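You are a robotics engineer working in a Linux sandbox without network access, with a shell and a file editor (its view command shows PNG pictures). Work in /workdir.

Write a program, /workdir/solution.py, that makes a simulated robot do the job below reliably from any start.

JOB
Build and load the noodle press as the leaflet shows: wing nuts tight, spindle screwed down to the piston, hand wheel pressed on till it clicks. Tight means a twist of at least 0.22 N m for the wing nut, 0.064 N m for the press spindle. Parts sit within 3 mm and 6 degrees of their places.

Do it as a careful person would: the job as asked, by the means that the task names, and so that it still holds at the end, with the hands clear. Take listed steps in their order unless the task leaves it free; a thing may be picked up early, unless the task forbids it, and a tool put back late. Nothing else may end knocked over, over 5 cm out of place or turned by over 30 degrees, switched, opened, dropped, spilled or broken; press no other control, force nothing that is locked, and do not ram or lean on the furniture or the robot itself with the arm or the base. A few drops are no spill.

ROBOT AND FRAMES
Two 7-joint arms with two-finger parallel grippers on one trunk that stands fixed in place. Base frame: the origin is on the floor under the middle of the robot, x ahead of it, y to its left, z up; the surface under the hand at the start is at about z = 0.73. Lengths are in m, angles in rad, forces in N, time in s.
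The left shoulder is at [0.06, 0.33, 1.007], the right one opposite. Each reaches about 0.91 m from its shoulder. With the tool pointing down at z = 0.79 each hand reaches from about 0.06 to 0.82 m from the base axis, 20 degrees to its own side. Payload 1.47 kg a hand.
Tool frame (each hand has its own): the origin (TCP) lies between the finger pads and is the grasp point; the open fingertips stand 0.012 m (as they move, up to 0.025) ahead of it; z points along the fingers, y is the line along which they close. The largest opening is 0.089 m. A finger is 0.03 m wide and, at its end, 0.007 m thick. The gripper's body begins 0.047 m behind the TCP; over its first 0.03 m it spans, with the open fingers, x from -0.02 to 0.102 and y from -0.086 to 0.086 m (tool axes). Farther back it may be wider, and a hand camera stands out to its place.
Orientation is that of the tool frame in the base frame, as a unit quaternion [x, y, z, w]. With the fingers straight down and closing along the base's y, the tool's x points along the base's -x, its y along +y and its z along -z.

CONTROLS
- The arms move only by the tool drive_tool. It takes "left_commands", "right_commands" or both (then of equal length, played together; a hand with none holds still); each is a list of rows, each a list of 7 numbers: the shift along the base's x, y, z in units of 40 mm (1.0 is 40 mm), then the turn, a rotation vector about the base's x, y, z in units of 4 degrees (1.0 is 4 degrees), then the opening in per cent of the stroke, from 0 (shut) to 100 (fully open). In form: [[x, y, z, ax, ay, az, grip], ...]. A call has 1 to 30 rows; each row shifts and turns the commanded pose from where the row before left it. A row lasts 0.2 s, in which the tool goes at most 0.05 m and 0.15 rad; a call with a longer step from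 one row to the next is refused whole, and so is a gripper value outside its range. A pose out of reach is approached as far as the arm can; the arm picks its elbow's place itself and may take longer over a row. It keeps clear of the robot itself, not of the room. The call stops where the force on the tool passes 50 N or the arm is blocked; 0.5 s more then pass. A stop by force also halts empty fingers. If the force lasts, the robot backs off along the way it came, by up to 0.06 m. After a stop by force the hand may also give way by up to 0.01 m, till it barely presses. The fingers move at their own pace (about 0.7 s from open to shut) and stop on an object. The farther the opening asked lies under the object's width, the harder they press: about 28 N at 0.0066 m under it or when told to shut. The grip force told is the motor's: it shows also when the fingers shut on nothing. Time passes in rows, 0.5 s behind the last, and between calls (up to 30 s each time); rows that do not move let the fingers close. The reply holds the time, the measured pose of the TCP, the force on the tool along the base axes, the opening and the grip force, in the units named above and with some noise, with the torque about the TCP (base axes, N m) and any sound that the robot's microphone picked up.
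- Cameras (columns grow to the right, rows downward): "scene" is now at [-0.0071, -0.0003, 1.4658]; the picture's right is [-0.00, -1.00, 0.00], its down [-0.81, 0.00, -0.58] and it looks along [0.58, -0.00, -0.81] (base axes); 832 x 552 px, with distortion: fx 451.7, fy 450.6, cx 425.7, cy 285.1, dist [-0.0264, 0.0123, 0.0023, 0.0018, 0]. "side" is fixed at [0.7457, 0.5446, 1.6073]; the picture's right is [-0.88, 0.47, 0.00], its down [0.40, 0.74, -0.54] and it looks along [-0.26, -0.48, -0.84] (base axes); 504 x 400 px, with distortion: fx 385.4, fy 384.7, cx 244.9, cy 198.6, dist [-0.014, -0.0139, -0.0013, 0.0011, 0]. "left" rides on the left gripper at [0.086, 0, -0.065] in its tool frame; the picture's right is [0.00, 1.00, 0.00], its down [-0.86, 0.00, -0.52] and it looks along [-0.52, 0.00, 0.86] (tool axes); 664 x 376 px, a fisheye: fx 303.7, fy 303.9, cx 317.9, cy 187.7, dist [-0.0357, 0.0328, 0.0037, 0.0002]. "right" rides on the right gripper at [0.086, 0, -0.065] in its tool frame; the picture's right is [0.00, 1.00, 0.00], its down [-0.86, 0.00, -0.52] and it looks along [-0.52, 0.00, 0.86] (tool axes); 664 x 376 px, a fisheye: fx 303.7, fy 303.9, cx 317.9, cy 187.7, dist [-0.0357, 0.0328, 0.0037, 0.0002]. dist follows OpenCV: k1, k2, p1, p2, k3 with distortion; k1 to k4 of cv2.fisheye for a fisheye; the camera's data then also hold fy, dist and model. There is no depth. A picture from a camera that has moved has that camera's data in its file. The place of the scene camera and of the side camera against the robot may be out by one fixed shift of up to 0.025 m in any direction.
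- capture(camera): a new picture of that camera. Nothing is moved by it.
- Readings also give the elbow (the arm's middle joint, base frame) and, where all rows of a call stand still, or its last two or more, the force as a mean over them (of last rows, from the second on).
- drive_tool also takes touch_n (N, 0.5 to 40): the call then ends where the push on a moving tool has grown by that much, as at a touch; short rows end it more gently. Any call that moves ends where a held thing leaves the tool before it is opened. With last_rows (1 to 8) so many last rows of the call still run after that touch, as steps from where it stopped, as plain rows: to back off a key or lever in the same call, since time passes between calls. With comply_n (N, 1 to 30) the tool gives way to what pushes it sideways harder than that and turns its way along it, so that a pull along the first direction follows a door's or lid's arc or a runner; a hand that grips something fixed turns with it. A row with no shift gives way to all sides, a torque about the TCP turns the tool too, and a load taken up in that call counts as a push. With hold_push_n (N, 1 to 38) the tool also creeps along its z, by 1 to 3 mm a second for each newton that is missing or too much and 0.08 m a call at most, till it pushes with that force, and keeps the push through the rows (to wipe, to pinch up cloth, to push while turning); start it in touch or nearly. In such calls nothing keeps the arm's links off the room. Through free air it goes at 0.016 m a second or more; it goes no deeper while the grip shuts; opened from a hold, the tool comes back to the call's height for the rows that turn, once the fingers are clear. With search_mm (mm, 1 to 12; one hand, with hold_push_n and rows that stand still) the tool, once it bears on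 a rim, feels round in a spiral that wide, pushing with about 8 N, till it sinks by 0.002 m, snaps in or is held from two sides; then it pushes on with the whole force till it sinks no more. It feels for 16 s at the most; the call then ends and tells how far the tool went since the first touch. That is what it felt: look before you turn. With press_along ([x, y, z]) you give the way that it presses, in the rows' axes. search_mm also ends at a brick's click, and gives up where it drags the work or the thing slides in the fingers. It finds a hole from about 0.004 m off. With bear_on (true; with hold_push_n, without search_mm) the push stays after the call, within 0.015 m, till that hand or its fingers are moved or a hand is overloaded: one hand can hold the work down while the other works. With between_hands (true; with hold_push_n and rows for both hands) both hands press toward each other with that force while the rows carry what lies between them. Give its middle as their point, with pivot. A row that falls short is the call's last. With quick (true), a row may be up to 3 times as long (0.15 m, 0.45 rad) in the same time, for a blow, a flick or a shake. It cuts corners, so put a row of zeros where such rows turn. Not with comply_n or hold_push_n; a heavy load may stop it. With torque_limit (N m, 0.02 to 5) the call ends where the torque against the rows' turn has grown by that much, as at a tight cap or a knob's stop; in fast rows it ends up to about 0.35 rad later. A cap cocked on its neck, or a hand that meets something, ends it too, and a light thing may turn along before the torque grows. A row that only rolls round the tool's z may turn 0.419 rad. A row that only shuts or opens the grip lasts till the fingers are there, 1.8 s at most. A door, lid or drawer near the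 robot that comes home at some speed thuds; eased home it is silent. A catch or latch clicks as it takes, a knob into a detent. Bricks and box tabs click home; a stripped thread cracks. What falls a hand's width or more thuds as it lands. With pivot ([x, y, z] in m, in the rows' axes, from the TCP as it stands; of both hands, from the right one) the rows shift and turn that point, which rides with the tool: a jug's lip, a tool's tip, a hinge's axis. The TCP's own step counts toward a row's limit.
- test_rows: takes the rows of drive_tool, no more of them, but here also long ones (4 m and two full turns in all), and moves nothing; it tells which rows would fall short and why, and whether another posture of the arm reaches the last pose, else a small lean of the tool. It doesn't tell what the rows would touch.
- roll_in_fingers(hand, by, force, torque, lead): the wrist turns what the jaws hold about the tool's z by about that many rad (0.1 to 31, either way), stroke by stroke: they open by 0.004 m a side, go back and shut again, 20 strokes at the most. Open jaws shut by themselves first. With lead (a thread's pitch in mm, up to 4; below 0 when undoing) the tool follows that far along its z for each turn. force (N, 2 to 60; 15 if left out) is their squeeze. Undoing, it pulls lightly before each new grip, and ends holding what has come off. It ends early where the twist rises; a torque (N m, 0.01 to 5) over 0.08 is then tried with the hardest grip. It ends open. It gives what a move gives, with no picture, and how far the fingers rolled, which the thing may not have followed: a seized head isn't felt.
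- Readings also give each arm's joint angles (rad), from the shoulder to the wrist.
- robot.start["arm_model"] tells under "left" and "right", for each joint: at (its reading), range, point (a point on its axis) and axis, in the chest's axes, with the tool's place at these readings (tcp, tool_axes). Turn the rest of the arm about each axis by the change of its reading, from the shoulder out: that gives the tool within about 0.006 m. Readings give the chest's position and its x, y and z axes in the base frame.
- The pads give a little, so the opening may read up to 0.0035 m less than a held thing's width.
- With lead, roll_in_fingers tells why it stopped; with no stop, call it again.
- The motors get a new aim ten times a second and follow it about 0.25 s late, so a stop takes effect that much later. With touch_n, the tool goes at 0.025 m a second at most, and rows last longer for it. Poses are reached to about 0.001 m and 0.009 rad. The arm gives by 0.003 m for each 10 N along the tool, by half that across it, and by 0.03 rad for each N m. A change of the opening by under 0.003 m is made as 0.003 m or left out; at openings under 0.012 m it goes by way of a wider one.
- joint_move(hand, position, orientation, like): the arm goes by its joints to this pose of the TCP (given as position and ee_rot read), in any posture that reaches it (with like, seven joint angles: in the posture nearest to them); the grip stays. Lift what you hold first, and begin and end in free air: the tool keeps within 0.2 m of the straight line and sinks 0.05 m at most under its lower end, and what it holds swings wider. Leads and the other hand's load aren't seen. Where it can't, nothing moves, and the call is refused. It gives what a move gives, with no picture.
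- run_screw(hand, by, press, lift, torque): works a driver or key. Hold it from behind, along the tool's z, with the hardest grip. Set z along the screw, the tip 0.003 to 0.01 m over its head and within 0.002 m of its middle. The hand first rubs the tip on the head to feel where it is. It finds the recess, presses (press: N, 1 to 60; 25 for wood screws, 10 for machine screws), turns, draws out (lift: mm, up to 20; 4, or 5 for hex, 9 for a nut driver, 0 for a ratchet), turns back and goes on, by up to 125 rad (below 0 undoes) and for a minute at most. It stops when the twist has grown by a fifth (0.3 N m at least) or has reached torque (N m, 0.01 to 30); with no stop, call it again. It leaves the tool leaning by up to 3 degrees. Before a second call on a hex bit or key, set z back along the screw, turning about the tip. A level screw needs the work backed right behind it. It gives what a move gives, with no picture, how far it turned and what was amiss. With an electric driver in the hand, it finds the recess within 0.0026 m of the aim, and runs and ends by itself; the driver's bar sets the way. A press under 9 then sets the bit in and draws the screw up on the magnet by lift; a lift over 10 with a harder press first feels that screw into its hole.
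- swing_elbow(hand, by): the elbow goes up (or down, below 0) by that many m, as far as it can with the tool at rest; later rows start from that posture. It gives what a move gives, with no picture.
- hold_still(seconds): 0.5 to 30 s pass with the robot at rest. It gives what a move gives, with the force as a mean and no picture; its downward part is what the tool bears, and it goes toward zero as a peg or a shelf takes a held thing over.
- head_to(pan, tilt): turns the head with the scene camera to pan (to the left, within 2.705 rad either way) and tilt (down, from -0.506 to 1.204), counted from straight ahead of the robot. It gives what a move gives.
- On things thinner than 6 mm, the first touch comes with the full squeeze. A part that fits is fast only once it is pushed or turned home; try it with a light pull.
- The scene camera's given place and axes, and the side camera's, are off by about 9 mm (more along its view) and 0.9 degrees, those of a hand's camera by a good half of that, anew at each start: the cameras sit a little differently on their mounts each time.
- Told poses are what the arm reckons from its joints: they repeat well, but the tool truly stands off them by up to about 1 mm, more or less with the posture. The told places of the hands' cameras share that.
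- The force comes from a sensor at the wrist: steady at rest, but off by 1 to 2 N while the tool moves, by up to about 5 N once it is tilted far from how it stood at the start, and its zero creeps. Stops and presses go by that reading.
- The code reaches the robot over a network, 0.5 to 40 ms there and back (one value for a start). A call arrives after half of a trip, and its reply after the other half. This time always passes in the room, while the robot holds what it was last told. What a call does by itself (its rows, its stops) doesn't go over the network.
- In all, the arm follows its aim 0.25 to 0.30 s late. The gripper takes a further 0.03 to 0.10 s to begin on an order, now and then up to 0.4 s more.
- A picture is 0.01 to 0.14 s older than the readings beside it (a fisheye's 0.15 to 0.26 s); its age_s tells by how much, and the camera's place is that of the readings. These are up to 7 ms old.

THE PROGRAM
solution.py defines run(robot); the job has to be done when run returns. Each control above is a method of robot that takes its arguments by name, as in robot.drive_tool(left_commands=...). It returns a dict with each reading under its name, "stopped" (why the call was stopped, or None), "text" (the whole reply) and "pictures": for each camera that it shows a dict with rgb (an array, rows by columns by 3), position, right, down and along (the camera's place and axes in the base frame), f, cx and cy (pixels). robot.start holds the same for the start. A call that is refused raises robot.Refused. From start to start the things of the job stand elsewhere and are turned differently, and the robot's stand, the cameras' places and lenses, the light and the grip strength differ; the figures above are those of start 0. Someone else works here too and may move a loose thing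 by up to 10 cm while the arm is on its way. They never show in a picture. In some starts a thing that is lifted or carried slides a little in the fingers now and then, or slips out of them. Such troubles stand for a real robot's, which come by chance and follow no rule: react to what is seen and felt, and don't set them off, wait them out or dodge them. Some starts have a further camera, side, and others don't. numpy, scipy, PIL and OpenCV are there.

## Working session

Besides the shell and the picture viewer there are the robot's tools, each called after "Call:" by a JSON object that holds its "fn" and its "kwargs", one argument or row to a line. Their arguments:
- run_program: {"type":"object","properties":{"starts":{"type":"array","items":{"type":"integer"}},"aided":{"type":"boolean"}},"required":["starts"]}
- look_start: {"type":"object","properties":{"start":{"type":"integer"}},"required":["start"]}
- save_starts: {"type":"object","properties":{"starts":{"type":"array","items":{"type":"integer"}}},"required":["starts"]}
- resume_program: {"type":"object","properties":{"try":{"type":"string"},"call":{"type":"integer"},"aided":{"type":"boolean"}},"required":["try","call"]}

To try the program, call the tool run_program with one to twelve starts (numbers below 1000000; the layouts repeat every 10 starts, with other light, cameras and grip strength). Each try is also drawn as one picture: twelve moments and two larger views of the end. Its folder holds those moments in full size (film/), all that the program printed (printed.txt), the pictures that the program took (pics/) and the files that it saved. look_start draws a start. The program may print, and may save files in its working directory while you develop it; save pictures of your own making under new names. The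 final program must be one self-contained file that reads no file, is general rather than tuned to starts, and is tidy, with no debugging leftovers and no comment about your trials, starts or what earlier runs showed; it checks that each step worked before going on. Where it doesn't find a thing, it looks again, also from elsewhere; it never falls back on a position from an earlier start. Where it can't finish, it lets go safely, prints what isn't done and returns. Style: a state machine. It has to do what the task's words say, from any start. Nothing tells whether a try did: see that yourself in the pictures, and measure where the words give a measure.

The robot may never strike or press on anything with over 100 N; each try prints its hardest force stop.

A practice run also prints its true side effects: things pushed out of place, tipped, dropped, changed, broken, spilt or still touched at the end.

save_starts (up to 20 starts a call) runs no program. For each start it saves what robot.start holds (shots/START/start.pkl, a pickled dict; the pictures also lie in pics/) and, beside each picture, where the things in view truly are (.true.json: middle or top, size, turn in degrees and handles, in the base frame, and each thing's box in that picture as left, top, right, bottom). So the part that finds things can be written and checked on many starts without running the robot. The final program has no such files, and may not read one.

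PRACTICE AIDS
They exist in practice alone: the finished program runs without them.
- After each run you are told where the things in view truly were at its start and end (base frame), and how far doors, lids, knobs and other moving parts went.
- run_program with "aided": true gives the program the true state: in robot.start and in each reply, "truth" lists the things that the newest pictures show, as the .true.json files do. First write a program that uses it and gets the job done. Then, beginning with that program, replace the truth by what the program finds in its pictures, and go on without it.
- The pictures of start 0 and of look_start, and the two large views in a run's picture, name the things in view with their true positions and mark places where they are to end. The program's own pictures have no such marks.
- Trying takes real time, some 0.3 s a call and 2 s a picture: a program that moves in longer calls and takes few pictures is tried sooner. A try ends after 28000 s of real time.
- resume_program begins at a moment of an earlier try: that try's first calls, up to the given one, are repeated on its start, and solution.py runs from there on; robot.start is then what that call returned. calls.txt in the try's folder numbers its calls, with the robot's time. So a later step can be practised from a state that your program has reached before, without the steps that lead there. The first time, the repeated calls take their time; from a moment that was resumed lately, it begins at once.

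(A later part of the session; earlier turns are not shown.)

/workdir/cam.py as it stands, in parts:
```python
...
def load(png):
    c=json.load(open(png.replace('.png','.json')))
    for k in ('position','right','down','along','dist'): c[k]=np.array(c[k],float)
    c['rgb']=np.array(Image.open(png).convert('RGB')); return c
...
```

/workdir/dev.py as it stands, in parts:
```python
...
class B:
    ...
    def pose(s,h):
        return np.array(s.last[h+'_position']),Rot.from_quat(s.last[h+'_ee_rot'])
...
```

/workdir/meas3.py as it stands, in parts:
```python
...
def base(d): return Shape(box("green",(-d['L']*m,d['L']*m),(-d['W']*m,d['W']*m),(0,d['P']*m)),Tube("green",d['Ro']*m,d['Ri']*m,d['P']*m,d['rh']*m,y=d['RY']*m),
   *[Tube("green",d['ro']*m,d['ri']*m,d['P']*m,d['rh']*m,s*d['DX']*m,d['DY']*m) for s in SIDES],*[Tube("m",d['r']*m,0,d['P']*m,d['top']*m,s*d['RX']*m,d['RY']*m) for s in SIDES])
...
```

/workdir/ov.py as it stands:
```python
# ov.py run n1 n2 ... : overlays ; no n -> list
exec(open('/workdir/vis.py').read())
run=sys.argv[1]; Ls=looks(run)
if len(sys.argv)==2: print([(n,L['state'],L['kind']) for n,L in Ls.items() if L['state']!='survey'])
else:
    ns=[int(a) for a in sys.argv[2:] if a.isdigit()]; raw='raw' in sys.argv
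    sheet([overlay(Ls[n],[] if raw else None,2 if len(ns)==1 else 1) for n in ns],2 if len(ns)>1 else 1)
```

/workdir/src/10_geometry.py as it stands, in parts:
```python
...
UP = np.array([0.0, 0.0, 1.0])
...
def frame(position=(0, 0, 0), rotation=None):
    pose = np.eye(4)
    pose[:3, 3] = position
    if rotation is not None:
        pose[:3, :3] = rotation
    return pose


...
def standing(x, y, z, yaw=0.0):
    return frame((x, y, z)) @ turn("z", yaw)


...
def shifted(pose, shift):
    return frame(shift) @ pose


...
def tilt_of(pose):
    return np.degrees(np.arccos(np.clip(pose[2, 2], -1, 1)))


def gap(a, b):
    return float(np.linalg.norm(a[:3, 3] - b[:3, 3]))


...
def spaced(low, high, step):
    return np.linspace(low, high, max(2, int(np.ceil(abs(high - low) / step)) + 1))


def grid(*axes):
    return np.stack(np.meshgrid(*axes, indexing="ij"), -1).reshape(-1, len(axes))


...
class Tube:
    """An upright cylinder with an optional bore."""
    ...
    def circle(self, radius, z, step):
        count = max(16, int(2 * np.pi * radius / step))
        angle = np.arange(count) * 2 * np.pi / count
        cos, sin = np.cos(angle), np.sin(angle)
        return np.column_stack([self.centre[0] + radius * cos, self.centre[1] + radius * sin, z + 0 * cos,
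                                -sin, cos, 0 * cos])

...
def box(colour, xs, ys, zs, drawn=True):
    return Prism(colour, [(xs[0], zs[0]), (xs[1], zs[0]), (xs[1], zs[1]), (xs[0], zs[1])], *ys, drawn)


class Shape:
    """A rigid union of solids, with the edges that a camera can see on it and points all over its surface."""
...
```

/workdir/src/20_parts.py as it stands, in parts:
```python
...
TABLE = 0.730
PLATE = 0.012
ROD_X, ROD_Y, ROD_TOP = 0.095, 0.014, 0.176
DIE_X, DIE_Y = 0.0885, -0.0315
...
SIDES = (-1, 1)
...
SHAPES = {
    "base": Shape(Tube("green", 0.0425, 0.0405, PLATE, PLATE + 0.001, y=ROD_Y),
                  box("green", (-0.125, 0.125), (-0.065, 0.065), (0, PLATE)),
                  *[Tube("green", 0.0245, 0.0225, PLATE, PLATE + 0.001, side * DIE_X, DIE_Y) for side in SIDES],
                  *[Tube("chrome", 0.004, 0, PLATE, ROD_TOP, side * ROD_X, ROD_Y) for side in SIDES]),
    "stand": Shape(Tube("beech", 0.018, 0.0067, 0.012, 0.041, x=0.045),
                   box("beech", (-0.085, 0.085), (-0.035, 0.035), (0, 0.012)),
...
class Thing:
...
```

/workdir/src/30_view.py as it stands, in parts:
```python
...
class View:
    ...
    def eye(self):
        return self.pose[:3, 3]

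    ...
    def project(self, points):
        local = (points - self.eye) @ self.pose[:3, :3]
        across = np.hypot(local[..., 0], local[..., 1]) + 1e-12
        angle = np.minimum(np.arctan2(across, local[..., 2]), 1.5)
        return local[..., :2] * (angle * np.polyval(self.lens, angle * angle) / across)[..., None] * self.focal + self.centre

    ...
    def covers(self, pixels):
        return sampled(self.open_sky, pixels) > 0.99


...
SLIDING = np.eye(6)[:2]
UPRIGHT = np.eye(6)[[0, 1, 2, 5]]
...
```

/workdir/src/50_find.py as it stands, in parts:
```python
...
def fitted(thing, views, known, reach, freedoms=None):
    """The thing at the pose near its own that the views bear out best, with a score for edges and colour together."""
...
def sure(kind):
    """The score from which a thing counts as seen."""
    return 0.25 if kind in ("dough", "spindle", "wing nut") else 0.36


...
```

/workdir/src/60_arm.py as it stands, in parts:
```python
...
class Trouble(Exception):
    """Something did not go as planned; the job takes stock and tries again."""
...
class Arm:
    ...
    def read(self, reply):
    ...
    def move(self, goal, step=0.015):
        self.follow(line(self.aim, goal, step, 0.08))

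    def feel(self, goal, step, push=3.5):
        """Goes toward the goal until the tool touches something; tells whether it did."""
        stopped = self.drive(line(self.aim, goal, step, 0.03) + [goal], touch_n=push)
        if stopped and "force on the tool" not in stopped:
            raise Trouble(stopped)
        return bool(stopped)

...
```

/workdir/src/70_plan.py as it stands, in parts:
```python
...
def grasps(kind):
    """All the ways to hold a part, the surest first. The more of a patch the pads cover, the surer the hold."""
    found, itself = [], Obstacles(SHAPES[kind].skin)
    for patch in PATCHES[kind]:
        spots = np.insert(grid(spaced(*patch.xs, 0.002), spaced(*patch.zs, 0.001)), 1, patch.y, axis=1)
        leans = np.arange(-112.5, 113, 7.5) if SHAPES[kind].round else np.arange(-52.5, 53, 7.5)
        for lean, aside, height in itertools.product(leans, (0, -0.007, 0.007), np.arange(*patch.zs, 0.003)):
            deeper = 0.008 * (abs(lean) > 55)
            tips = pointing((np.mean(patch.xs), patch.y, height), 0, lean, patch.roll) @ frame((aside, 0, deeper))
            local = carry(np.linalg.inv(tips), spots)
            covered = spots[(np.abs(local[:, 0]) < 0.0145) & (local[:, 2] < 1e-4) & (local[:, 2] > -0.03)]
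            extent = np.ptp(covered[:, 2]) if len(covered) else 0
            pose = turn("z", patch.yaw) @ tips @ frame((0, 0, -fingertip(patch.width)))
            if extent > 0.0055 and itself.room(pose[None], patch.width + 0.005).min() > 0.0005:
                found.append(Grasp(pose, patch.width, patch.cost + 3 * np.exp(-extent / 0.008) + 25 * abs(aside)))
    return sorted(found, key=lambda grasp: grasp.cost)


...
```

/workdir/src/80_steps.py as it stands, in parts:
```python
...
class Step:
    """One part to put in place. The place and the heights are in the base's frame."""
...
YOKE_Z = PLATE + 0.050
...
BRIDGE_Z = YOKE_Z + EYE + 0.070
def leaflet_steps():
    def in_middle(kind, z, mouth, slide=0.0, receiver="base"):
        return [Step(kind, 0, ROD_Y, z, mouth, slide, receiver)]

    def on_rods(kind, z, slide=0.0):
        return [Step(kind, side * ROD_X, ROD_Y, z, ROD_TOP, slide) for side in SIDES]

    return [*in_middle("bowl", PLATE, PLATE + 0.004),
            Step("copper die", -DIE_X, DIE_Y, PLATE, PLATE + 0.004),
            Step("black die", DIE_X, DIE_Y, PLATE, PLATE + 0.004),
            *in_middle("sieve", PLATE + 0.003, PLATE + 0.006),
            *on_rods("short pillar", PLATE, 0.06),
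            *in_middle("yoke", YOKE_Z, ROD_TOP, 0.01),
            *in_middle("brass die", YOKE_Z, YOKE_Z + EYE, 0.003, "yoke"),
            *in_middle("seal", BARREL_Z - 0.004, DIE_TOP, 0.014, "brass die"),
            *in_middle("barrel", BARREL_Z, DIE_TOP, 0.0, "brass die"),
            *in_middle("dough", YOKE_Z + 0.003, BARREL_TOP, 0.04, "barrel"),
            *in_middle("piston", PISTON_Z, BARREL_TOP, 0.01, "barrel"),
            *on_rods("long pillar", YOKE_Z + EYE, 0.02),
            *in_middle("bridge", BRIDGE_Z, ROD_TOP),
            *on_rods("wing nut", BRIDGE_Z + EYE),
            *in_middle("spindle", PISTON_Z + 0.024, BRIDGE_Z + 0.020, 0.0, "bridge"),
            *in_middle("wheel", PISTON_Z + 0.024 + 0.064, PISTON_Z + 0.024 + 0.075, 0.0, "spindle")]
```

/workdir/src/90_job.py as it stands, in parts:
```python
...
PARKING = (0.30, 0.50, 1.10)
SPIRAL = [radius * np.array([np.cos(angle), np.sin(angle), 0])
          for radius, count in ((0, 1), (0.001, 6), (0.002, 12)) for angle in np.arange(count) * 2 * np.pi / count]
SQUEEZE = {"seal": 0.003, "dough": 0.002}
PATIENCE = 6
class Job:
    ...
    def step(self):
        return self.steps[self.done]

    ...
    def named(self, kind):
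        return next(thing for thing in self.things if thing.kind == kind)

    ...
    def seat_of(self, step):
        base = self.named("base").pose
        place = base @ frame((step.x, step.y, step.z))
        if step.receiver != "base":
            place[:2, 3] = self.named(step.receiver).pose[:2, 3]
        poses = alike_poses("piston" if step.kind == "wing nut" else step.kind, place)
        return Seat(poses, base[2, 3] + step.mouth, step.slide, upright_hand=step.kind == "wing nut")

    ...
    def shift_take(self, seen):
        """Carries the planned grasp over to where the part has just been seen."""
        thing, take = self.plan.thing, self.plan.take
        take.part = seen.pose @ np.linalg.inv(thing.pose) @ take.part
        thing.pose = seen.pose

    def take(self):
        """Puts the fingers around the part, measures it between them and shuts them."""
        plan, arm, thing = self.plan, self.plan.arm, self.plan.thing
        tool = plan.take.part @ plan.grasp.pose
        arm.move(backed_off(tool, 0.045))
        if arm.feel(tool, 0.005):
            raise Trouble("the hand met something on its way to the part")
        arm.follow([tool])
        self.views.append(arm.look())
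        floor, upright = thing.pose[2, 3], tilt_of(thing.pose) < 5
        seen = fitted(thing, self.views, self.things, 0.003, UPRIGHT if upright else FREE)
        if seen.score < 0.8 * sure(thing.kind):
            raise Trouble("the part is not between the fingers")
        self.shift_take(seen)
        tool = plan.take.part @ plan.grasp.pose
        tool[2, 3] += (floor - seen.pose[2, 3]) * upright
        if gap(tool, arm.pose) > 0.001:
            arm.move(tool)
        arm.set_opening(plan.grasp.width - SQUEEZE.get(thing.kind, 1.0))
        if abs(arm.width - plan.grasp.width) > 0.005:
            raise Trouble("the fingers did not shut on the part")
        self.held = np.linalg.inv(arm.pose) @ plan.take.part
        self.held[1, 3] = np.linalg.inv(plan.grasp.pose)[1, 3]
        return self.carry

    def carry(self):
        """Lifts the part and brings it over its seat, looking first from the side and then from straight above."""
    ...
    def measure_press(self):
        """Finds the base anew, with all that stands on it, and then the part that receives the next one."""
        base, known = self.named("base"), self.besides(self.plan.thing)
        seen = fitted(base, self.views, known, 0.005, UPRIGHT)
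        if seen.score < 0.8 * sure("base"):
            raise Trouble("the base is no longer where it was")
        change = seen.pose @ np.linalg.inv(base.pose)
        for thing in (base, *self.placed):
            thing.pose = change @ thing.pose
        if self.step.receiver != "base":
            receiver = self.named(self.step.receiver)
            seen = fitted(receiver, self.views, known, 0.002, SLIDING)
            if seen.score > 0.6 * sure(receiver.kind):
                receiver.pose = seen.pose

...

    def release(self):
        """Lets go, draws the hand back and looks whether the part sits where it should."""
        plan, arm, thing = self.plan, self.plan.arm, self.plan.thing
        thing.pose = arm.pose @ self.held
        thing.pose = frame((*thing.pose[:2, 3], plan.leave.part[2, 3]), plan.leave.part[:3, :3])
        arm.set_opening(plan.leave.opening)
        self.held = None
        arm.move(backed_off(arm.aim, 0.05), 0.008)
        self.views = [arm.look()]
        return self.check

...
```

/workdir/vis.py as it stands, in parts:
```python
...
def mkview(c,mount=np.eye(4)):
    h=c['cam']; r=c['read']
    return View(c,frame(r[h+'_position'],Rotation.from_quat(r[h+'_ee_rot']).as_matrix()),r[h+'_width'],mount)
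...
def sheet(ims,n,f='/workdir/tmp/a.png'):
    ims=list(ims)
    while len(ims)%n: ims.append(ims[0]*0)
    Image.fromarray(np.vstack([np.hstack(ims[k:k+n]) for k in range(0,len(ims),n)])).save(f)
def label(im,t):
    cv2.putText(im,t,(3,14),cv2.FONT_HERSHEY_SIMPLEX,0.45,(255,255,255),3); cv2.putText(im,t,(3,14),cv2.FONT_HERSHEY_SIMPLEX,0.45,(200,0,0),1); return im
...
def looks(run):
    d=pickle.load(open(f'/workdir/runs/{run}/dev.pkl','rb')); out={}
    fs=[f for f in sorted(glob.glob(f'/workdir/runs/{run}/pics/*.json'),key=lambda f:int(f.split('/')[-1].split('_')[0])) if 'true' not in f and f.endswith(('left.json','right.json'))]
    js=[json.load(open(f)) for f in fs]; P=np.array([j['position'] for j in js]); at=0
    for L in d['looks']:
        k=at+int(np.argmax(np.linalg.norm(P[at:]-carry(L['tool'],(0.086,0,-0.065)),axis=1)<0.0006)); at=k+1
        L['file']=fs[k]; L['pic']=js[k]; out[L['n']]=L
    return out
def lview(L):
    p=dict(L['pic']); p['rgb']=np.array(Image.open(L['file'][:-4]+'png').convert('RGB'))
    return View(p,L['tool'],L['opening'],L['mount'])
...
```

```bash
cd /workdir
python3 ov.py 009_start0 73; cat meas3.py | head -70; python3 -c "
import json,glob
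for f in glob.glob('shots/0/pics/*scene.true.json'):
    for t in json.load(open(f))['things']: print(t)
" | cut -c1-330 | head -8
```

```text
from vis import *
A=pickle.load(open('tmp/cal_start0.pkl','rb')); A=A[1:]
V=[mkview(c) for c in A]
m=1e-3
def base(d): return Shape(box("green",(-d['L']*m,d['L']*m),(-d['W']*m,d['W']*m),(0,d['P']*m)),Tube("green",d['Ro']*m,d['Ri']*m,d['P']*m,d['rh']*m,y=d['RY']*m),
   *[Tube("green",d['ro']*m,d['ri']*m,d['P']*m,d['rh']*m,s*d['DX']*m,d['DY']*m) for s in SIDES],*[Tube("m",d['r']*m,0,d['P']*m,d['top']*m,s*d['RX']*m,d['RY']*m) for s in SIDES])
def stand(d): return Shape(box("b",(-d['L']*m,d['L']*m),(-d['W']*m,d['W']*m),(0,d['P']*m)),box("b",(d['x0']*m,d['x1']*m),(-d['w']*m,d['w']*m),(d['P']*m,d['h']*m)),Tube("b",d['ro']*m,d['ri']*m,d['P']*m,d['H']*m,x=d['x']*m))
def tube(d): return Shape(Tube('a',d['ro']*m,d.get('ri',0)*m,d.get('z',0)*m,d['h']*m))
def dief(d): return Shape(Tube('a',d['ro']*m,d['ri']*m,d['z']*m,d['h']*m),Tube('a',d['r2']*m,0.017,0,d['z']*m-1e-4))
def cp(d): return Shape(Tube("s",d['ro']*m,d['ri']*m,0,d['H']*m+1e-5),*[box("s",(s*(d['ro']*m-0.004),s*0.086),(-d['w']*m,d['w']*m),(0,d['h']*m)) for s in SIDES],*[Tube("s",d['eo']*m,d['ei']*m,0,d['h']*m,x=s*d['X']*m) for s in SIDES])
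def nut(d): return Shape(Tube('a',d['ro']*m,d['ri']*m,0,d['h']*m),*[Prism('a',[(s*x*m,z*m) for x,z in((8,d['z0']),(d['x1'],d['z1']),(d['x2'],d['z2']),(d['x3'],d['z2']),(8,d['z4']))],-d['t']*m,d['t']*m) for s in SIDES])
def spin(d): return Shape(Tube("s",d['r0']*m,0,0,d['z0']*m),Tube("s",d['r1']*m,0,d['z0']*m,d['z1']*m),Tube("s",d['r2']*m,0,d['z1']*m+2e-4,d['z2']*m),Tube("s",d['r3']*m,0,d['z2']*m+2e-4,d['z3']*m))
def wheel(d): return Shape(Tube("r",d['ro']*m,d['ri']*m,0,d['h']*m),Tube("r",d['ho']*m,d['hi']*m,0,d['hh']*m),Tube("d",d['ri']*m-1e-4,d['ho']*m+1e-4,0.001,0.009,drawn=False))
def bowl(d): return Shape(Tube('a',d['ro']*m,d['ri']*m,d['z']*m,d['h']*m),Tube('a',d['fo']*m,0,0,d['fz']*m),Tube('a',0.0415,0.0405,0.014,0.025,drawn=False))
S=standing
M={'base':(base,dict(L=125,W=65,P=13,Ro=41,Ri=38,rh=16,RY=15,ro=25,ri=22,DX=89,DY=-35,r=4,top=176,RX=96),[S(.456,.031,.73,1)],ON_TABLE),
'stand':(stand,dict(L=85,W=35,P=10,x0=-45.5,x1=-34.5,w=28,h=20,ro=17,ri=6.5,H=40,x=45),[S(.7194,-.2725,.73,-87.5)],ON_TABLE),
'seal':(tube,dict(ro=20,ri=17,z=24,h=28),[S(.717,-.232,.73)],SLIDING),
'sieve':(tube,dict(ro=29.5,ri=26.5,h=38),[S(.555,.314,.73)],SLIDING),
'short':(tube,dict(ro=12.3,ri=5.2,h=50),[S(.665,.088,.73),S(.765,.251,.73)],SLIDING),
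'long':(tube,dict(ro=12.3,ri=5.2,h=70),[S(.428,.248,.73),S(.374,.172,.73)],SLIDING),
'barrel':(tube,dict(ro=20,ri=17.5,h=50),[S(.637,.324,.73)],SLIDING),
'dough':(tube,dict(ro=16,h=48),[S(.904,.259,.73)],SLIDING),
'piston':(tube,dict(ro=16.5,h=24),[S(.728,.381,.73)],SLIDING),
'die':(dief,dict(ro=26,ri=21,z=10,h=24,r2=20),[S(.414,-.338,.73),S(.55,-.33,.73),S(.597,-.16,.73)],SLIDING),
'yoke':(cp,dict(ro=29,ri=21.5,H=12,w=10,h=12,eo=14,ei=5.5,X=96),[S(.6895,-.0526,.73,-90.5)],ON_TABLE),
'bridge':(cp,dict(ro=16,ri=6.8,H=20,w=10,h=12,eo=14,ei=5.5,X=96),[S(.7674,-.0192,.73,-90)],ON_TABLE),
'nut':(nut,dict(ro=9,ri=4.3,h=10,z0=2,x1=20,z1=9,x2=20.5,z2=21,x3=12,z4=10,t=2),[S(.4965,-.164,.73,-24.4)],ON_TABLE),
'spindle':(spin,dict(r0=4.5,z0=15,r1=6,z1=50,r2=14,z2=64,r3=5,z3=76),[frame((0.5572,-0.2268,0.7349))@turn('ZY',-5.6,79.8)],FREE),
'wheel':(wheel,dict(ro=28,ri=23,h=14,ho=10,hi=5,hh=14),[S(.361,-.123,.73)],SLIDING),
'bowl':(bowl,dict(ro=45,ri=41.5,z=26,h=29,fo=36,fz=3),[S(.580,.177,.73)],SLIDING)}
b,d,P,fr=M['wheel']; P[0],s=fit(b(d),P[0],[V[18+i] for i in(2,23,24)],fr,0.025); print(P[0][:3,3],s)
for it in range(5):
    idx={};n=12+6*len(V); stiff=[1/0.003**2]*3+[1/0.01**2]*3; stiff=stiff*2+([4/0.0005**2]*3+[4/0.001**2]*3)*len(V)
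    for k,(b,d,P,fr) in M.items():
        idx[k]=n; n+=len(d)+len(P)*len(fr); stiff+=[2.0]*len(d)+[1/0.003**2 if f[3:].sum()==0 else 100 for f in fr]*len(P)
    Js=[];O=[];W=[]
    for k,(b,d,P,fr) in M.items():
        sh=b(d); pert=[b({**d,a:d[a]+0.002}) for a in d]
        for j,p in enumerate(P):
            for i,v in enumerate(V):
                if np.linalg.norm(v.eye-p[:3,3])>0.36: continue
                e=Edges(v,sh,p,[],0.002)
                if len(e.points)<10: continue
                J=np.zeros((len(e.points),n),np.float32); eye=carry(np.linalg.inv(p),v.eye)
                for a,s2 in enumerate(pert):
                    q=carry(p,s2.edges(eye)[:,:3]); dd,ii=cKDTree(q).query(e.points); J[:,idx[k]+a]=((q[ii]-e.points)*e.slopes).sum(1)/0.002*(dd<2e-5)
                o=idx[k]+len(d)+j*len(fr); J[:,o:o+len(fr)]=e.jacobian(p[:3,3])@fr.T
                Jc=-e.jacobian(v.eye); J[:,12+6*i:18+6*i]=Jc; R=v.pose[:3,:3]; o=6*(A[i]['cam']=='right')
                J[:,o:o+3]=Jc[:,:3]@R; J[:,o+3:o+6]=Jc[:,3:]@R
                Js.append(J);O.append(e.offsets);W.append(e.weights)
    J=np.vstack(Js).astype(float);O=np.vstack(O);W=np.vstack(W)
    x=aligned(J,O,W,np.zeros(n),np.array(stiff),[2,2,1.5,1.5,1,1] if it<2 else [1,1,.8,.8,.7])
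    print(it,len(J),agreement(O,W,J@x,1).max(1).mean().round(3),(x[:12]*1e3).round(2),(x[12:12+6*len(V)].reshape(-1,6).std(0)*1e3).round(2))
    for i,v in enumerate(V):
        o=6*(A[i]['cam']=='right'); v.pose=v.pose@twisted(np.eye(4),x[o:o+6])
    for k,(b,d,P,fr) in M.items():
        for a,key in enumerate(d): d[key]+=x[idx[k]+a]
        for j in range(len(P)): o=idx[k]+len(d)+j*len(fr); P[j]=twisted(P[j],x[o:o+len(fr)]@fr)
for k,(b,d,P,fr) in M.items(): print(k,{a:round(float(v),1) for a,v in d.items()},[p[:3,3].round(4).tolist() for p in P])
{'name': 'noodle press base', 'centre': [0.456, 0.031, 0.818], 'size': [0.25, 0.13, 0.176], 'yaw': 1.0, 'tilt': 0, 'foot_top_z': [0.73, 0.906], 'box': [382, 206, 456, 368]}
{'name': 'noodle bowl', 'centre': [0.58, 0.177, 0.744], 'size': [0.09, 0.088, 0.029], 'yaw': -83.0, 'tilt': 0, 'foot_top_z': [0.73, 0.759], 'box': [323, 233, 368, 274]}
{'name': 'bamboo sieve', 'centre': [0.555, 0.314, 0.749], 'size': [0.059, 0.059, 0.038], 'yaw': -61.0, 'tilt': 0, 'foot_top_z': [0.73, 0.768], 'box': [260, 248, 294, 282]}
{'name': 'short pillar', 'centre': [0.665, 0.088, 0.755], 'size': [0.025, 0.024, 0.05], 'yaw': -99.0, 'tilt': 0, 'foot_top_z': [0.73, 0.78], 'box': [384, 208, 398, 233]}
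{'name': 'long pillar', 'centre': [0.428, 0.248, 0.765], 'size': [0.025, 0.024, 0.07], 'yaw': -55.0, 'tilt': 0, 'foot_top_z': [0.73, 0.8], 'box': [287, 297, 310, 328]}
{'name': 'short pillar', 'centre': [0.765, 0.251, 0.755], 'size': [0.025, 0.024, 0.05], 'yaw': 142.0, 'tilt': 0, 'foot_top_z': [0.73, 0.78], 'box': [313, 178, 323, 202]}
{'name': 'long pillar', 'centre': [0.374, 0.172, 0.765], 'size': [0.025, 0.024, 0.07], 'yaw': 70.0, 'tilt': 0, 'foot_top_z': [0.73, 0.8], 'box': [326, 322, 348, 354]}
{'name': 'ring yoke', 'centre': [0.69, -0.053, 0.736], 'size': [0.22, 0.059, 0.012], 'yaw': -90.0, 'tilt': 0, 'foot_top_z': [0.73, 0.742], 'box': [410, 206, 506, 228]}
```

View /workdir/tmp/a.png

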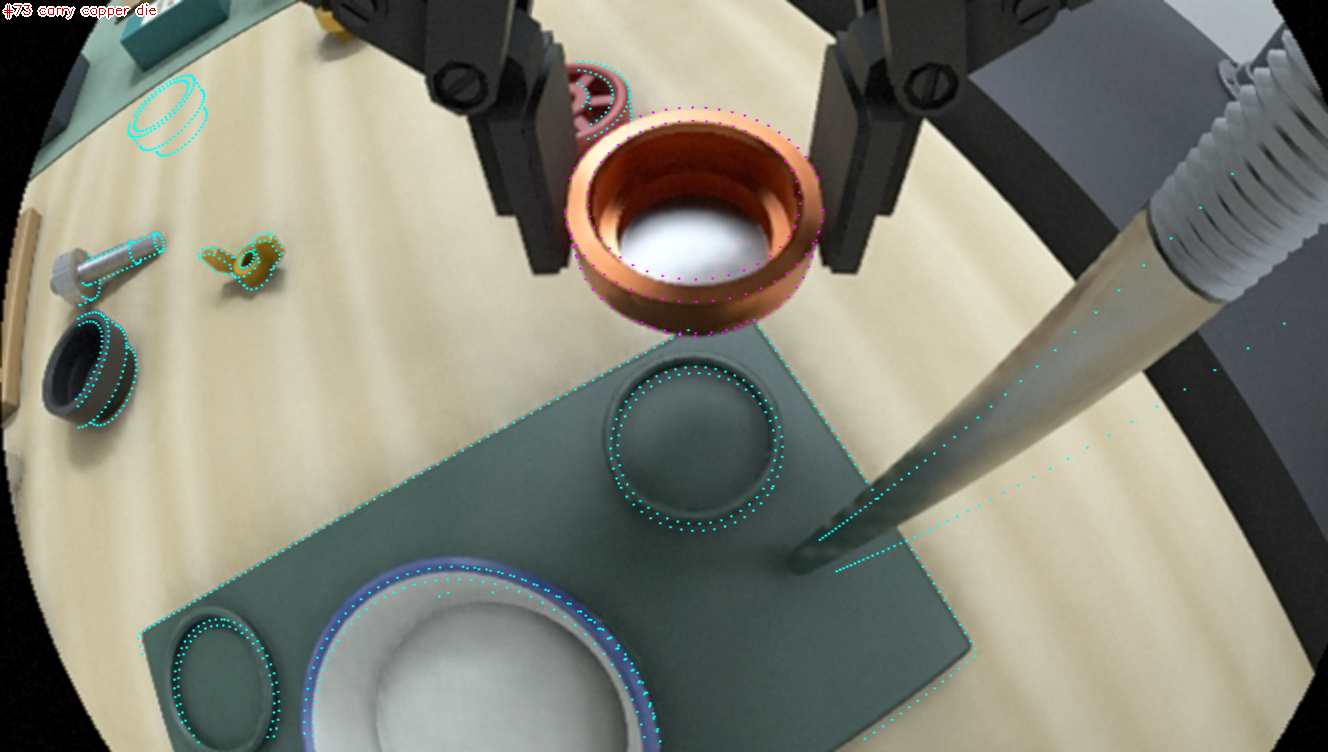

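```bash
cd /workdir && python3 ov.py 009_start0 47 57 62 75
```

```text
(no output)
```

View /workdir/tmp/a.png

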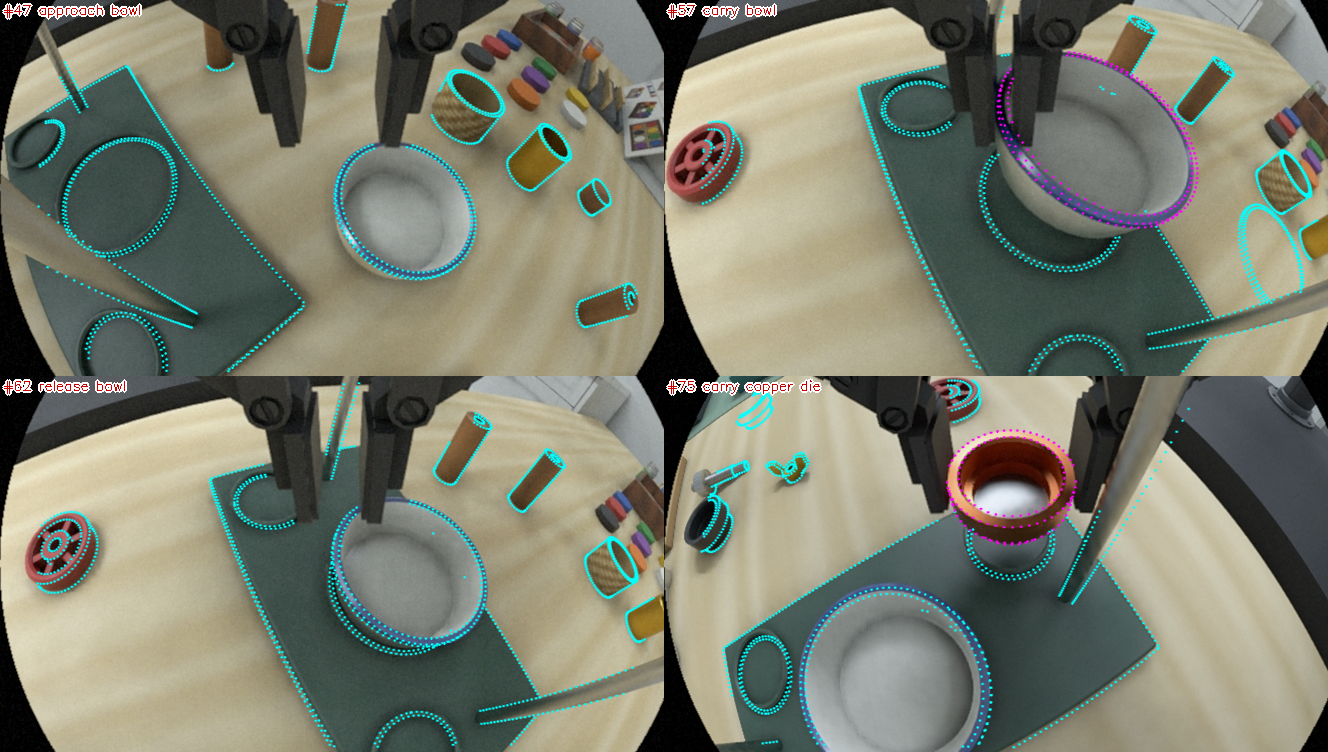

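```bash
cd /workdir && export OMP_NUM_THREADS=1 OPENBLAS_NUM_THREADS=1 && cat > r1.py <<'E'
from vis import *
A=pickle.load(open('tmp/cal_start0.pkl','rb'))[1:]
V=[mkview(c) for c in A]
print([(i,c.get('tag'),c['cam'],V[i].eye.round(2).tolist()) for i,c in enumerate(A) if i>=18])
B=standing(.456,.031,.73,1)
Ls=looks('009_start0'); V2=[lview(Ls[n]) for n in (47,55,57,62,73,75)]
def rect(v,z,x0,x1,y0,y1,s=0.00025):
    g=grid(np.arange(y1,y0,-s),np.arange(x0,x1,s)); n=len(np.arange(y1,y0,-s))
    P=carry(B,np.c_[g[:,1],g[:,0],np.full(len(g),z)]); px=v.project(P).reshape(n,-1,2).astype(np.float32)
    im=cv2.remap(v.rgb,px,None,cv2.INTER_CUBIC); im=(255*(im/255)**0.55).astype(np.uint8)
    for x in np.arange(-0.12,0.121,0.01):
        for y in np.arange(-0.06,0.061,0.01): cv2.circle(im,(int(round((x-x0)/s)),int(round((y1-y)/s))),1,(255,0,0) if abs(y)>1e-6 and abs(abs(x)-0.1)>1e-6 else (255,255,0),-1)
    return im
for side in (-1,):
    pt=carry(B,(side*0.09,0,0.014))
    c=sorted([v for v in V+V2 if v.covers(v.project(carry(B,[(side*.095,.014,.014),(side*.088,-.033,.014)]))).all()],key=lambda v:np.linalg.norm(v.eye-pt))[:6]
    xs=sorted((side*0.045,side*0.135))
    sheet([label(rect(v,0.014,*xs,-0.075,0.035,0.00022),str((carry(np.linalg.inv(B),v.eye)*1e3).round())) for v in c],3)
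E
python3 r1.py
```

```text
[(18, 'wheel', 'right', [0.23, -0.09, 0.83]), (19, 'wheel', 'right', [0.36, -0.14, 0.91]), (20, 'wheel', 'right', [0.36, -0.29, 0.83]), (21, 'nut', 'right', [0.38, -0.1, 0.82]), (22, 'nut', 'right', [0.5, -0.15, 0.91]), (23, 'nut', 'right', [0.51, -0.3, 0.82]), (24, 'spindle', 'right', [0.48, -0.17, 0.82]), (25, 'spindle', 'right', [0.61, -0.22, 0.91]), (26, 'spindle', 'right', [0.62, -0.37, 0.82]), (27, 'brass', 'right', [0.3, -0.27, 0.83]), (28, 'brass', 'right', [0.43, -0.32, 0.91]), (29, 'black', 'right', [0.48, -0.09, 0.83]), (30, 'black', 'right', [0.61, -0.14, 0.91]), (31, 'seal', 'right', [0.6, -0.16, 0.84]), (32, 'seal', 'right', [0.74, -0.23, 0.92]), (33, 'seal', 'right', [0.74, -0.36, 0.84]), (34, 'socket', 'right', [0.6, -0.25, 0.85]), (35, 'socket', 'right', [0.6, -0.25, 0.98]), (36, 'socket', 'right', [0.74, -0.45, 0.84]), (37, 'yoke', 'right', [0.7, -0.05, 0.92]), (38, 'yoke', 'right', [0.69, -0.22, 0.87]), (39, 'bridge', 'right', [0.64, -0.09, 0.95]), (40, 'rod', 'right', [0.38, -0.09, 0.97]), (41, 'base', 'right', [0.45, -0.16, 0.94]), (42, 'base', 'right', [0.45, -0.02, 1.05]), (43, 'bowl', 'left', [0.56, 0.3, 0.87]), (44, 'bowl', 'left', [0.6, 0.18, 0.9]), (45, 'sieve', 'left', [0.45, 0.25, 0.88]), (46, 'sieve', 'left', [0.57, 0.32, 0.91]), (47, 'barrel', 'left', [0.53, 0.26, 0.89]), (48, 'barrel', 'left', [0.65, 0.32, 0.92]), (49, 'piston', 'left', [0.62, 0.32, 0.87]), (50, 'piston', 'left', [0.74, 0.38, 0.9]), (51, 'long', 'left', [0.32, 0.19, 0.91]), (52, 'long', 'left', [0.44, 0.25, 0.94]), (53, 'dough', 'left', [0.74, 0.2, 0.86])]
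```

View /workdir/tmp/a.png

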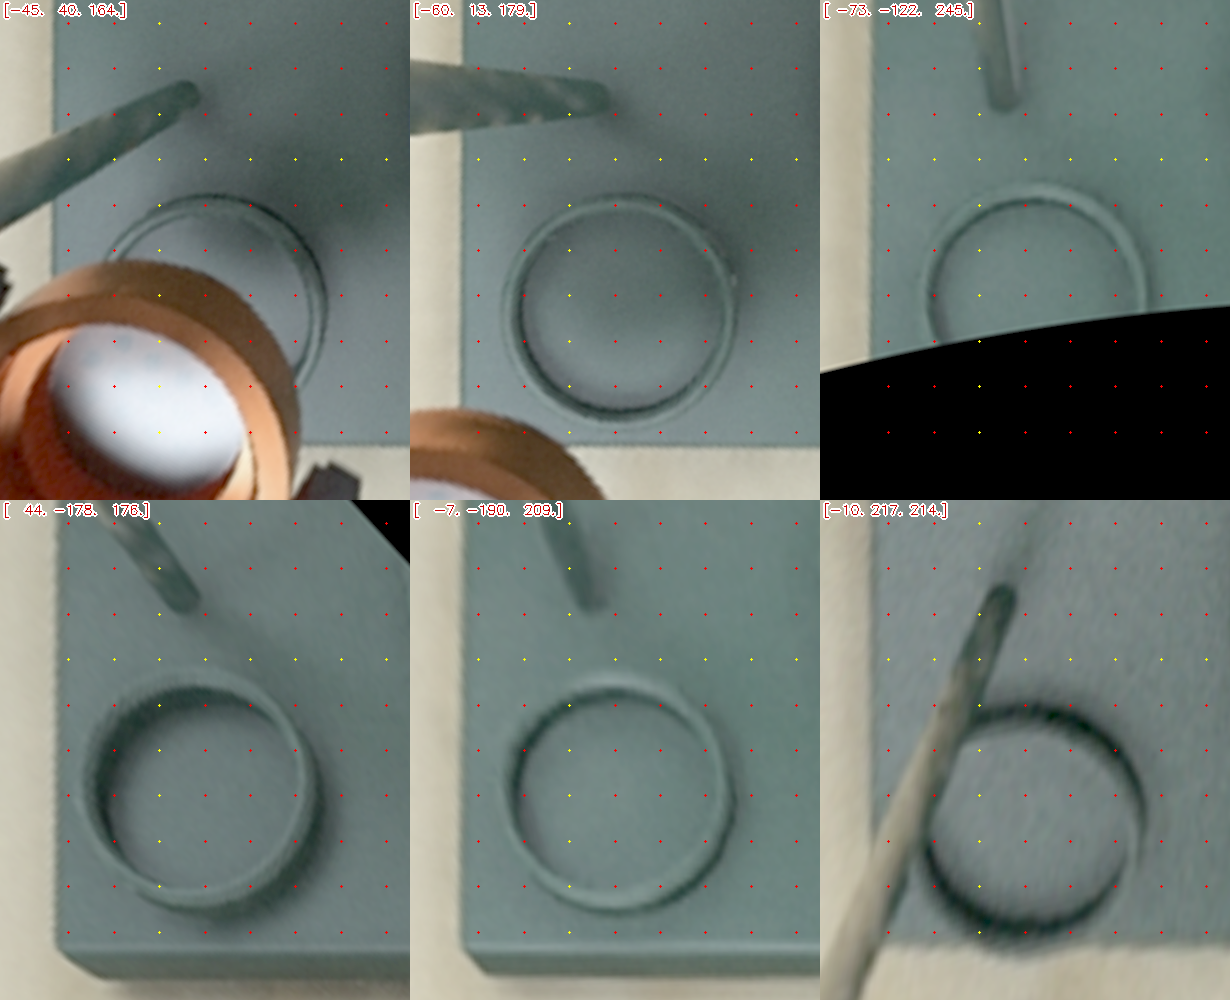

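```bash
cd /workdir && python3 - <<'E'
p='src/20_parts.py'; s=open(p).read()
s=s.replace("PLATE = 0.012\n","PLATE = 0.014\nRING_TOP = PLATE + 0.004\n")
s=s.replace('''    "base": Shape(Tube("green", 0.0425, 0.0405, PLATE, PLATE + 0.001, y=ROD_Y),
                  box("green", (-0.125, 0.125), (-0.065, 0.065), (0, PLATE)),
                  *[Tube("green", 0.0245, 0.0225, PLATE, PLATE + 0.001, side * DIE_X, DIE_Y) for side in SIDES],
''','''    "base": Shape(Tube("green", 0.0425, 0.0395, PLATE, RING_TOP - 0.001, y=ROD_Y),
                  box("green", (-0.125, 0.125), (-0.065, 0.065), (0, PLATE - 0.002)),
                  box("green", (-0.123, 0.123), (-0.063, 0.063), (0.001, PLATE), drawn=False),
                  *[Tube("green", 0.0252, 0.022, PLATE, RING_TOP, side * DIE_X, DIE_Y) for side in SIDES],
''')
s=s.replace('''    "stand": Shape(''','''    "rod": Shape(Tube("chrome", 0.004, 0, PLATE, ROD_TOP)),
    "stand": Shape(''')
open(p,'w').write(s)

p='src/70_plan.py'; s=open(p).read()
s=s.replace('''        for lean, aside, height in itertools.product(leans, (0, -0.007, 0.007), np.arange(*patch.zs, 0.003)):''','''        tall = np.ptp(patch.zs) > 0.025
        for lean, aside, height in itertools.product(leans, [0] if tall else [0, -0.007, 0.007],
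                                                     np.arange(*patch.zs, 0.006 if tall else 0.003)):''')
open(p,'w').write(s)

p='src/80_steps.py'; s=open(p).read()
s=s.replace("PLATE, PLATE + 0.004","PLATE, RING_TOP").replace('PLATE + 0.003, PLATE + 0.006)','PLATE + 0.003, PLATE + 0.008, 0.0, "bowl")')
s=s.replace('''        return [Step(kind, side * ROD_X, ROD_Y, z, ROD_TOP, slide) for side in SIDES]''','''        return [Step(kind, side * ROD_X, ROD_Y, z, ROD_TOP, slide, "rods") for side in SIDES]''')
s=s.replace('''in_middle("yoke", YOKE_Z, ROD_TOP, 0.01)''','''in_middle("yoke", YOKE_Z, ROD_TOP, 0.01, "rods")''').replace('''in_middle("bridge", BRIDGE_Z, ROD_TOP)''','''in_middle("bridge", BRIDGE_Z, ROD_TOP, 0.0, "rods")''')
open(p,'w').write(s)

p='src/90_job.py'; s=open(p).read()
s=s.replace('''SPIRAL = [radius * np.array([np.cos(angle), np.sin(angle), 0])
          for radius, count in ((0, 1), (0.001, 6), (0.002, 12)) for angle in np.arange(count) * 2 * np.pi / count]
''','''OFFSETS = grid(spaced(-0.004, 0.004, 0.0004), spaced(-0.004, 0.004, 0.0004), [0.0])
PROBES = 14
''')
s=s.replace('''        if step.receiver != "base":
            place[:2, 3]''','''        if step.receiver not in ("base", "rods"):
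            place[:2, 3]''')
a=s.index("        floor, upright = thing.pose[2, 3]"); b=s.index("        if gap(tool, arm.pose) > 0.001:")
s=s[:a]+'''        seen = fitted(thing, self.views[-1:] if tilt_of(thing.pose) < 5 else self.views, self.things, 0.003)
        if seen.score < 0.8 * sure(thing.kind):
            raise Trouble("the part is not between the fingers")
        self.shift_take(seen)
        tool = plan.take.part @ plan.grasp.pose
'''+s[b:]
a=s.index("        seen = fitted(base, self.views, known, 0.005, UPRIGHT)"); b=s.index("    def release(self):")
s=s[:a]+'''        seen = fitted(base, self.views, known, 0.005)
        if seen.score < 0.6 * sure("base"):
            raise Trouble("the base is no longer where it was")
        change = seen.pose @ np.linalg.inv(base.pose)
        for thing in (base, *self.placed):
            thing.pose = change @ thing.pose
        if self.step.receiver == "rods":
            for side in SIDES:
                if self.step.x * side >= 0:
                    fitted(Thing("rod", base.pose @ frame((side * ROD_X, ROD_Y, 0))), self.views, self.placed, 0.002)
        elif self.step.receiver != "base":
            receiver = self.named(self.step.receiver)
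            seen = fitted(receiver, self.views, known, 0.002, SLIDING)
            if seen.score > 0.6 * sure(receiver.kind):
                receiver.pose = seen.pose

    def insert(self):
        """Lowers the part by feel; where it stands on the rim of its seat, it is tried a little to the side."""
        plan, arm = self.plan, self.plan.arm
        seated = plan.leave.part @ np.linalg.inv(self.held)
        mouth = plan.seat.mouth - plan.leave.part[2, 3]
        last = plan.leave.drop or -0.003
        belief = 1 / (1 + (OFFSETS ** 2).sum(1) / 0.001 ** 2) ** 2
        for _ in range(PROBES):
            def at(height):
                return shifted(seated, OFFSETS[belief.argmax()] + height * UP)
            arm.move(at(max(mouth, last) + 0.004))
            unloaded = arm.force
            touched = arm.feel(at(max(mouth - 0.006, last)), 0.001)
            if not touched and mouth - 0.006 > last + 0.01:
                touched = arm.feel(at(last + 0.007), 0.004, 6.0)
            if not touched and mouth - 0.006 > last:
                touched = arm.feel(at(last), 0.001, 5.0)
            reached = (arm.pose - seated)[:3, 3]
            self.height = reached[2]
            if not touched or reached[2] < max(plan.leave.drop + 0.0025, mouth - 0.005):
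                return self.release
            away = (OFFSETS - reached)[:, :2]
            distance = np.linalg.norm(away, axis=1) + 1e-9
            belief *= 1 - 0.95 * np.exp(-0.5 * (distance / 0.0007) ** 2)
            belief *= np.exp(np.clip(away @ (arm.force - unloaded)[:2] / distance, -1.5, 1.5))
        raise Trouble("the part does not go into its seat")

'''+s[b:]
open(p,'w').write(s)
E
cat t9.py; export OMP_NUM_THREADS=1 OPENBLAS_NUM_THREADS=1; (python3 t9.py 0 > tmp/p0.txt 2>&1 &) ; python3 t9.py 4; cat tmp/p0.txt
```

```text
from vis import *
W=pickle.load(open('tmp/worlds.pkl','rb'))
class R: start=pickle.load(open('shots/0/start.pkl','rb'))
arms=[Arm(R,'left',1),Arm(R,'right',-1)]
def desc(arm,t):
    p=arm.posture(t); return f"sw{np.degrees(np.linalg.norm(p[3:6])):.0f} r{np.degrees(p[6]):.0f} s{arm.stretch(t):.3f}"
for i in map(int,sys.argv[1:]):
    K=[Thing(k,p) for k,p in W[i][0]]; cl=W[i][1]; base=[t for t in K if t.kind=='base'][0]; done=[]; print('layout',i)
    for st in leaflet_steps():
        t0=time.time(); th=[t for t in K if t.kind==st.kind and t not in done][0]
        goal=base.pose@frame((st.x,st.y,st.z))
        poses=alike_poses(st.kind,goal) if st.kind!='wing nut' else alike_poses('piston',goal)
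        seat=Seat(poses,TABLE+st.mouth,st.slide,st.kind=='wing nut')
        p=Planner(th,[t for t in K if t is not th],cl).plan(arms,seat)
        if p:
            g=p.grasp.pose; tip=carry(g,(0,0,fingertip(p.grasp.width)))
            print(f" {st.kind:13s}{p.arm.name[0]} cost {p.cost:.1f} ({p.grasp.cost:.1f} {p.take.cost:.1f} {p.leave.cost:.1f}) lean {np.degrees(np.arctan2(-g[0,2],-g[2,2])):.0f} tip {(tip*1e3).round()} drop {p.leave.drop} | {desc(p.arm,p.take.part@g)} | {desc(p.arm,p.leave.part@g)} {time.time()-t0:.1f}s")
        else: print(' ',st.kind,'NONE',th.middle.round(3),f'{time.time()-t0:.1f}s')
        th.pose=goal; done.append(th)
layout 4
 bowl         r cost 0.7 (0.7 0.0 0.0) lean -0 tip [ 0. 40. 17.] drop 0.0 | sw12 r7 s0.576 | sw12 r-13 s0.397 0.3s
 copper die   l cost 1.0 (0.8 0.0 0.2) lean -7 tip [ 0.  0. 13.] drop 0.0 | sw7 r3 s0.603 | sw7 r-86 s0.552 0.2s
 black die    r cost 1.2 (0.8 0.1 0.3) lean -7 tip [ 0.  0. 13.] drop 0.0 | sw7 r-87 s0.332 | sw7 r-107 s0.350 0.2s
 sieve        l cost 1.1 (1.0 0.0 0.1) lean -0 tip [ 0.  0. 29.] drop 0.0 | sw0 r-22 s0.499 | sw0 r1 s0.520 2.9s
 short pillar r cost 1.5 (0.2 0.2 1.2) lean -30 tip [ 0.  0. 27.] drop 0.003 | sw30 r-32 s0.409 | sw30 r26 s0.353 10.4s
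 short pillar l cost 1.5 (0.2 0.2 1.2) lean -30 tip [ 0.  0. 27.] drop 0.003 | sw30 r44 s0.497 | sw30 r-66 s0.388 3.8s
 yoke         r cost 1.3 (1.1 0.0 0.1) lean -0 tip [47.  0.  2.] drop 0.0 | sw0 r-108 s0.584 | sw0 r-28 s0.430 0.6s
 brass die    r cost 0.9 (0.8 0.0 0.1) lean -0 tip [ 0.  0. 13.] drop 0.003 | sw0 r7 s0.394 | sw0 r-1 s0.391 0.1s
 seal         r cost 1.4 (0.9 0.0 0.5) lean -0 tip [ 0.  0. -1.] drop 0.014 | sw0 r-7 s0.591 | sw0 r-1 s0.391 0.4s
 barrel       r cost 0.1 (0.1 0.0 0.0) lean -0 tip [ 0.  0. 21.] drop 0.0 | sw0 r6 s0.460 | sw0 r-1 s0.397 0.1s
 dough        l cost 2.2 (0.5 0.1 1.7) lean -22 tip [ 0.  0. 31.] drop 0.04 | sw22 r-7 s0.599 | sw22 r1 s0.423 2.5s
 piston       l cost 1.4 (0.5 0.3 0.6) lean -7 tip [ 0.  0. 10.] drop 0.01 | sw7 r-138 s0.517 | sw7 r1 s0.496 3.2s
 long pillar  l cost 1.1 (0.1 0.0 1.0) lean -7 tip [ 0.  0. 30.] drop 0.006 | sw7 r-1 s0.447 | sw7 r10 s0.561 8.7s
 long pillar  l cost 1.1 (0.1 0.0 1.0) lean -0 tip [ 0.  0. 30.] drop 0.006 | sw0 r-0 s0.439 | sw0 r-7 s0.468 4.3s
 bridge       r cost 3.5 (2.1 1.3 0.2) lean -22 tip [-34.   0.  11.] drop 0.0 | sw25 r73 s0.604 | sw25 r-51 s0.337 1.0s
 wing nut     r cost 1.4 (1.2 0.2 0.0) lean -0 tip [0. 0. 9.] drop 0.0 | sw0 r-67 s0.453 | sw0 r4 s0.496 0.2s
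 wing nut     l cost 1.3 (1.0 0.0 0.3) lean -0 tip [0. 0. 2.] drop 0.0 | sw0 r-61 s0.558 | sw0 r-7 s0.482 0.0s
 spindle      r cost 1.6 (0.7 0.6 0.3) lean 38 tip [ 0.  0. 52.] drop 0.0 | sw42 r71 s0.616 | sw37 r83 s0.396 0.2s
 wheel        r cost 0.8 (0.8 0.0 0.0) lean -0 tip [0. 0. 2.] drop 0.0 | sw0 r19 s0.464 | sw0 r-1 s0.432 0.1s
```

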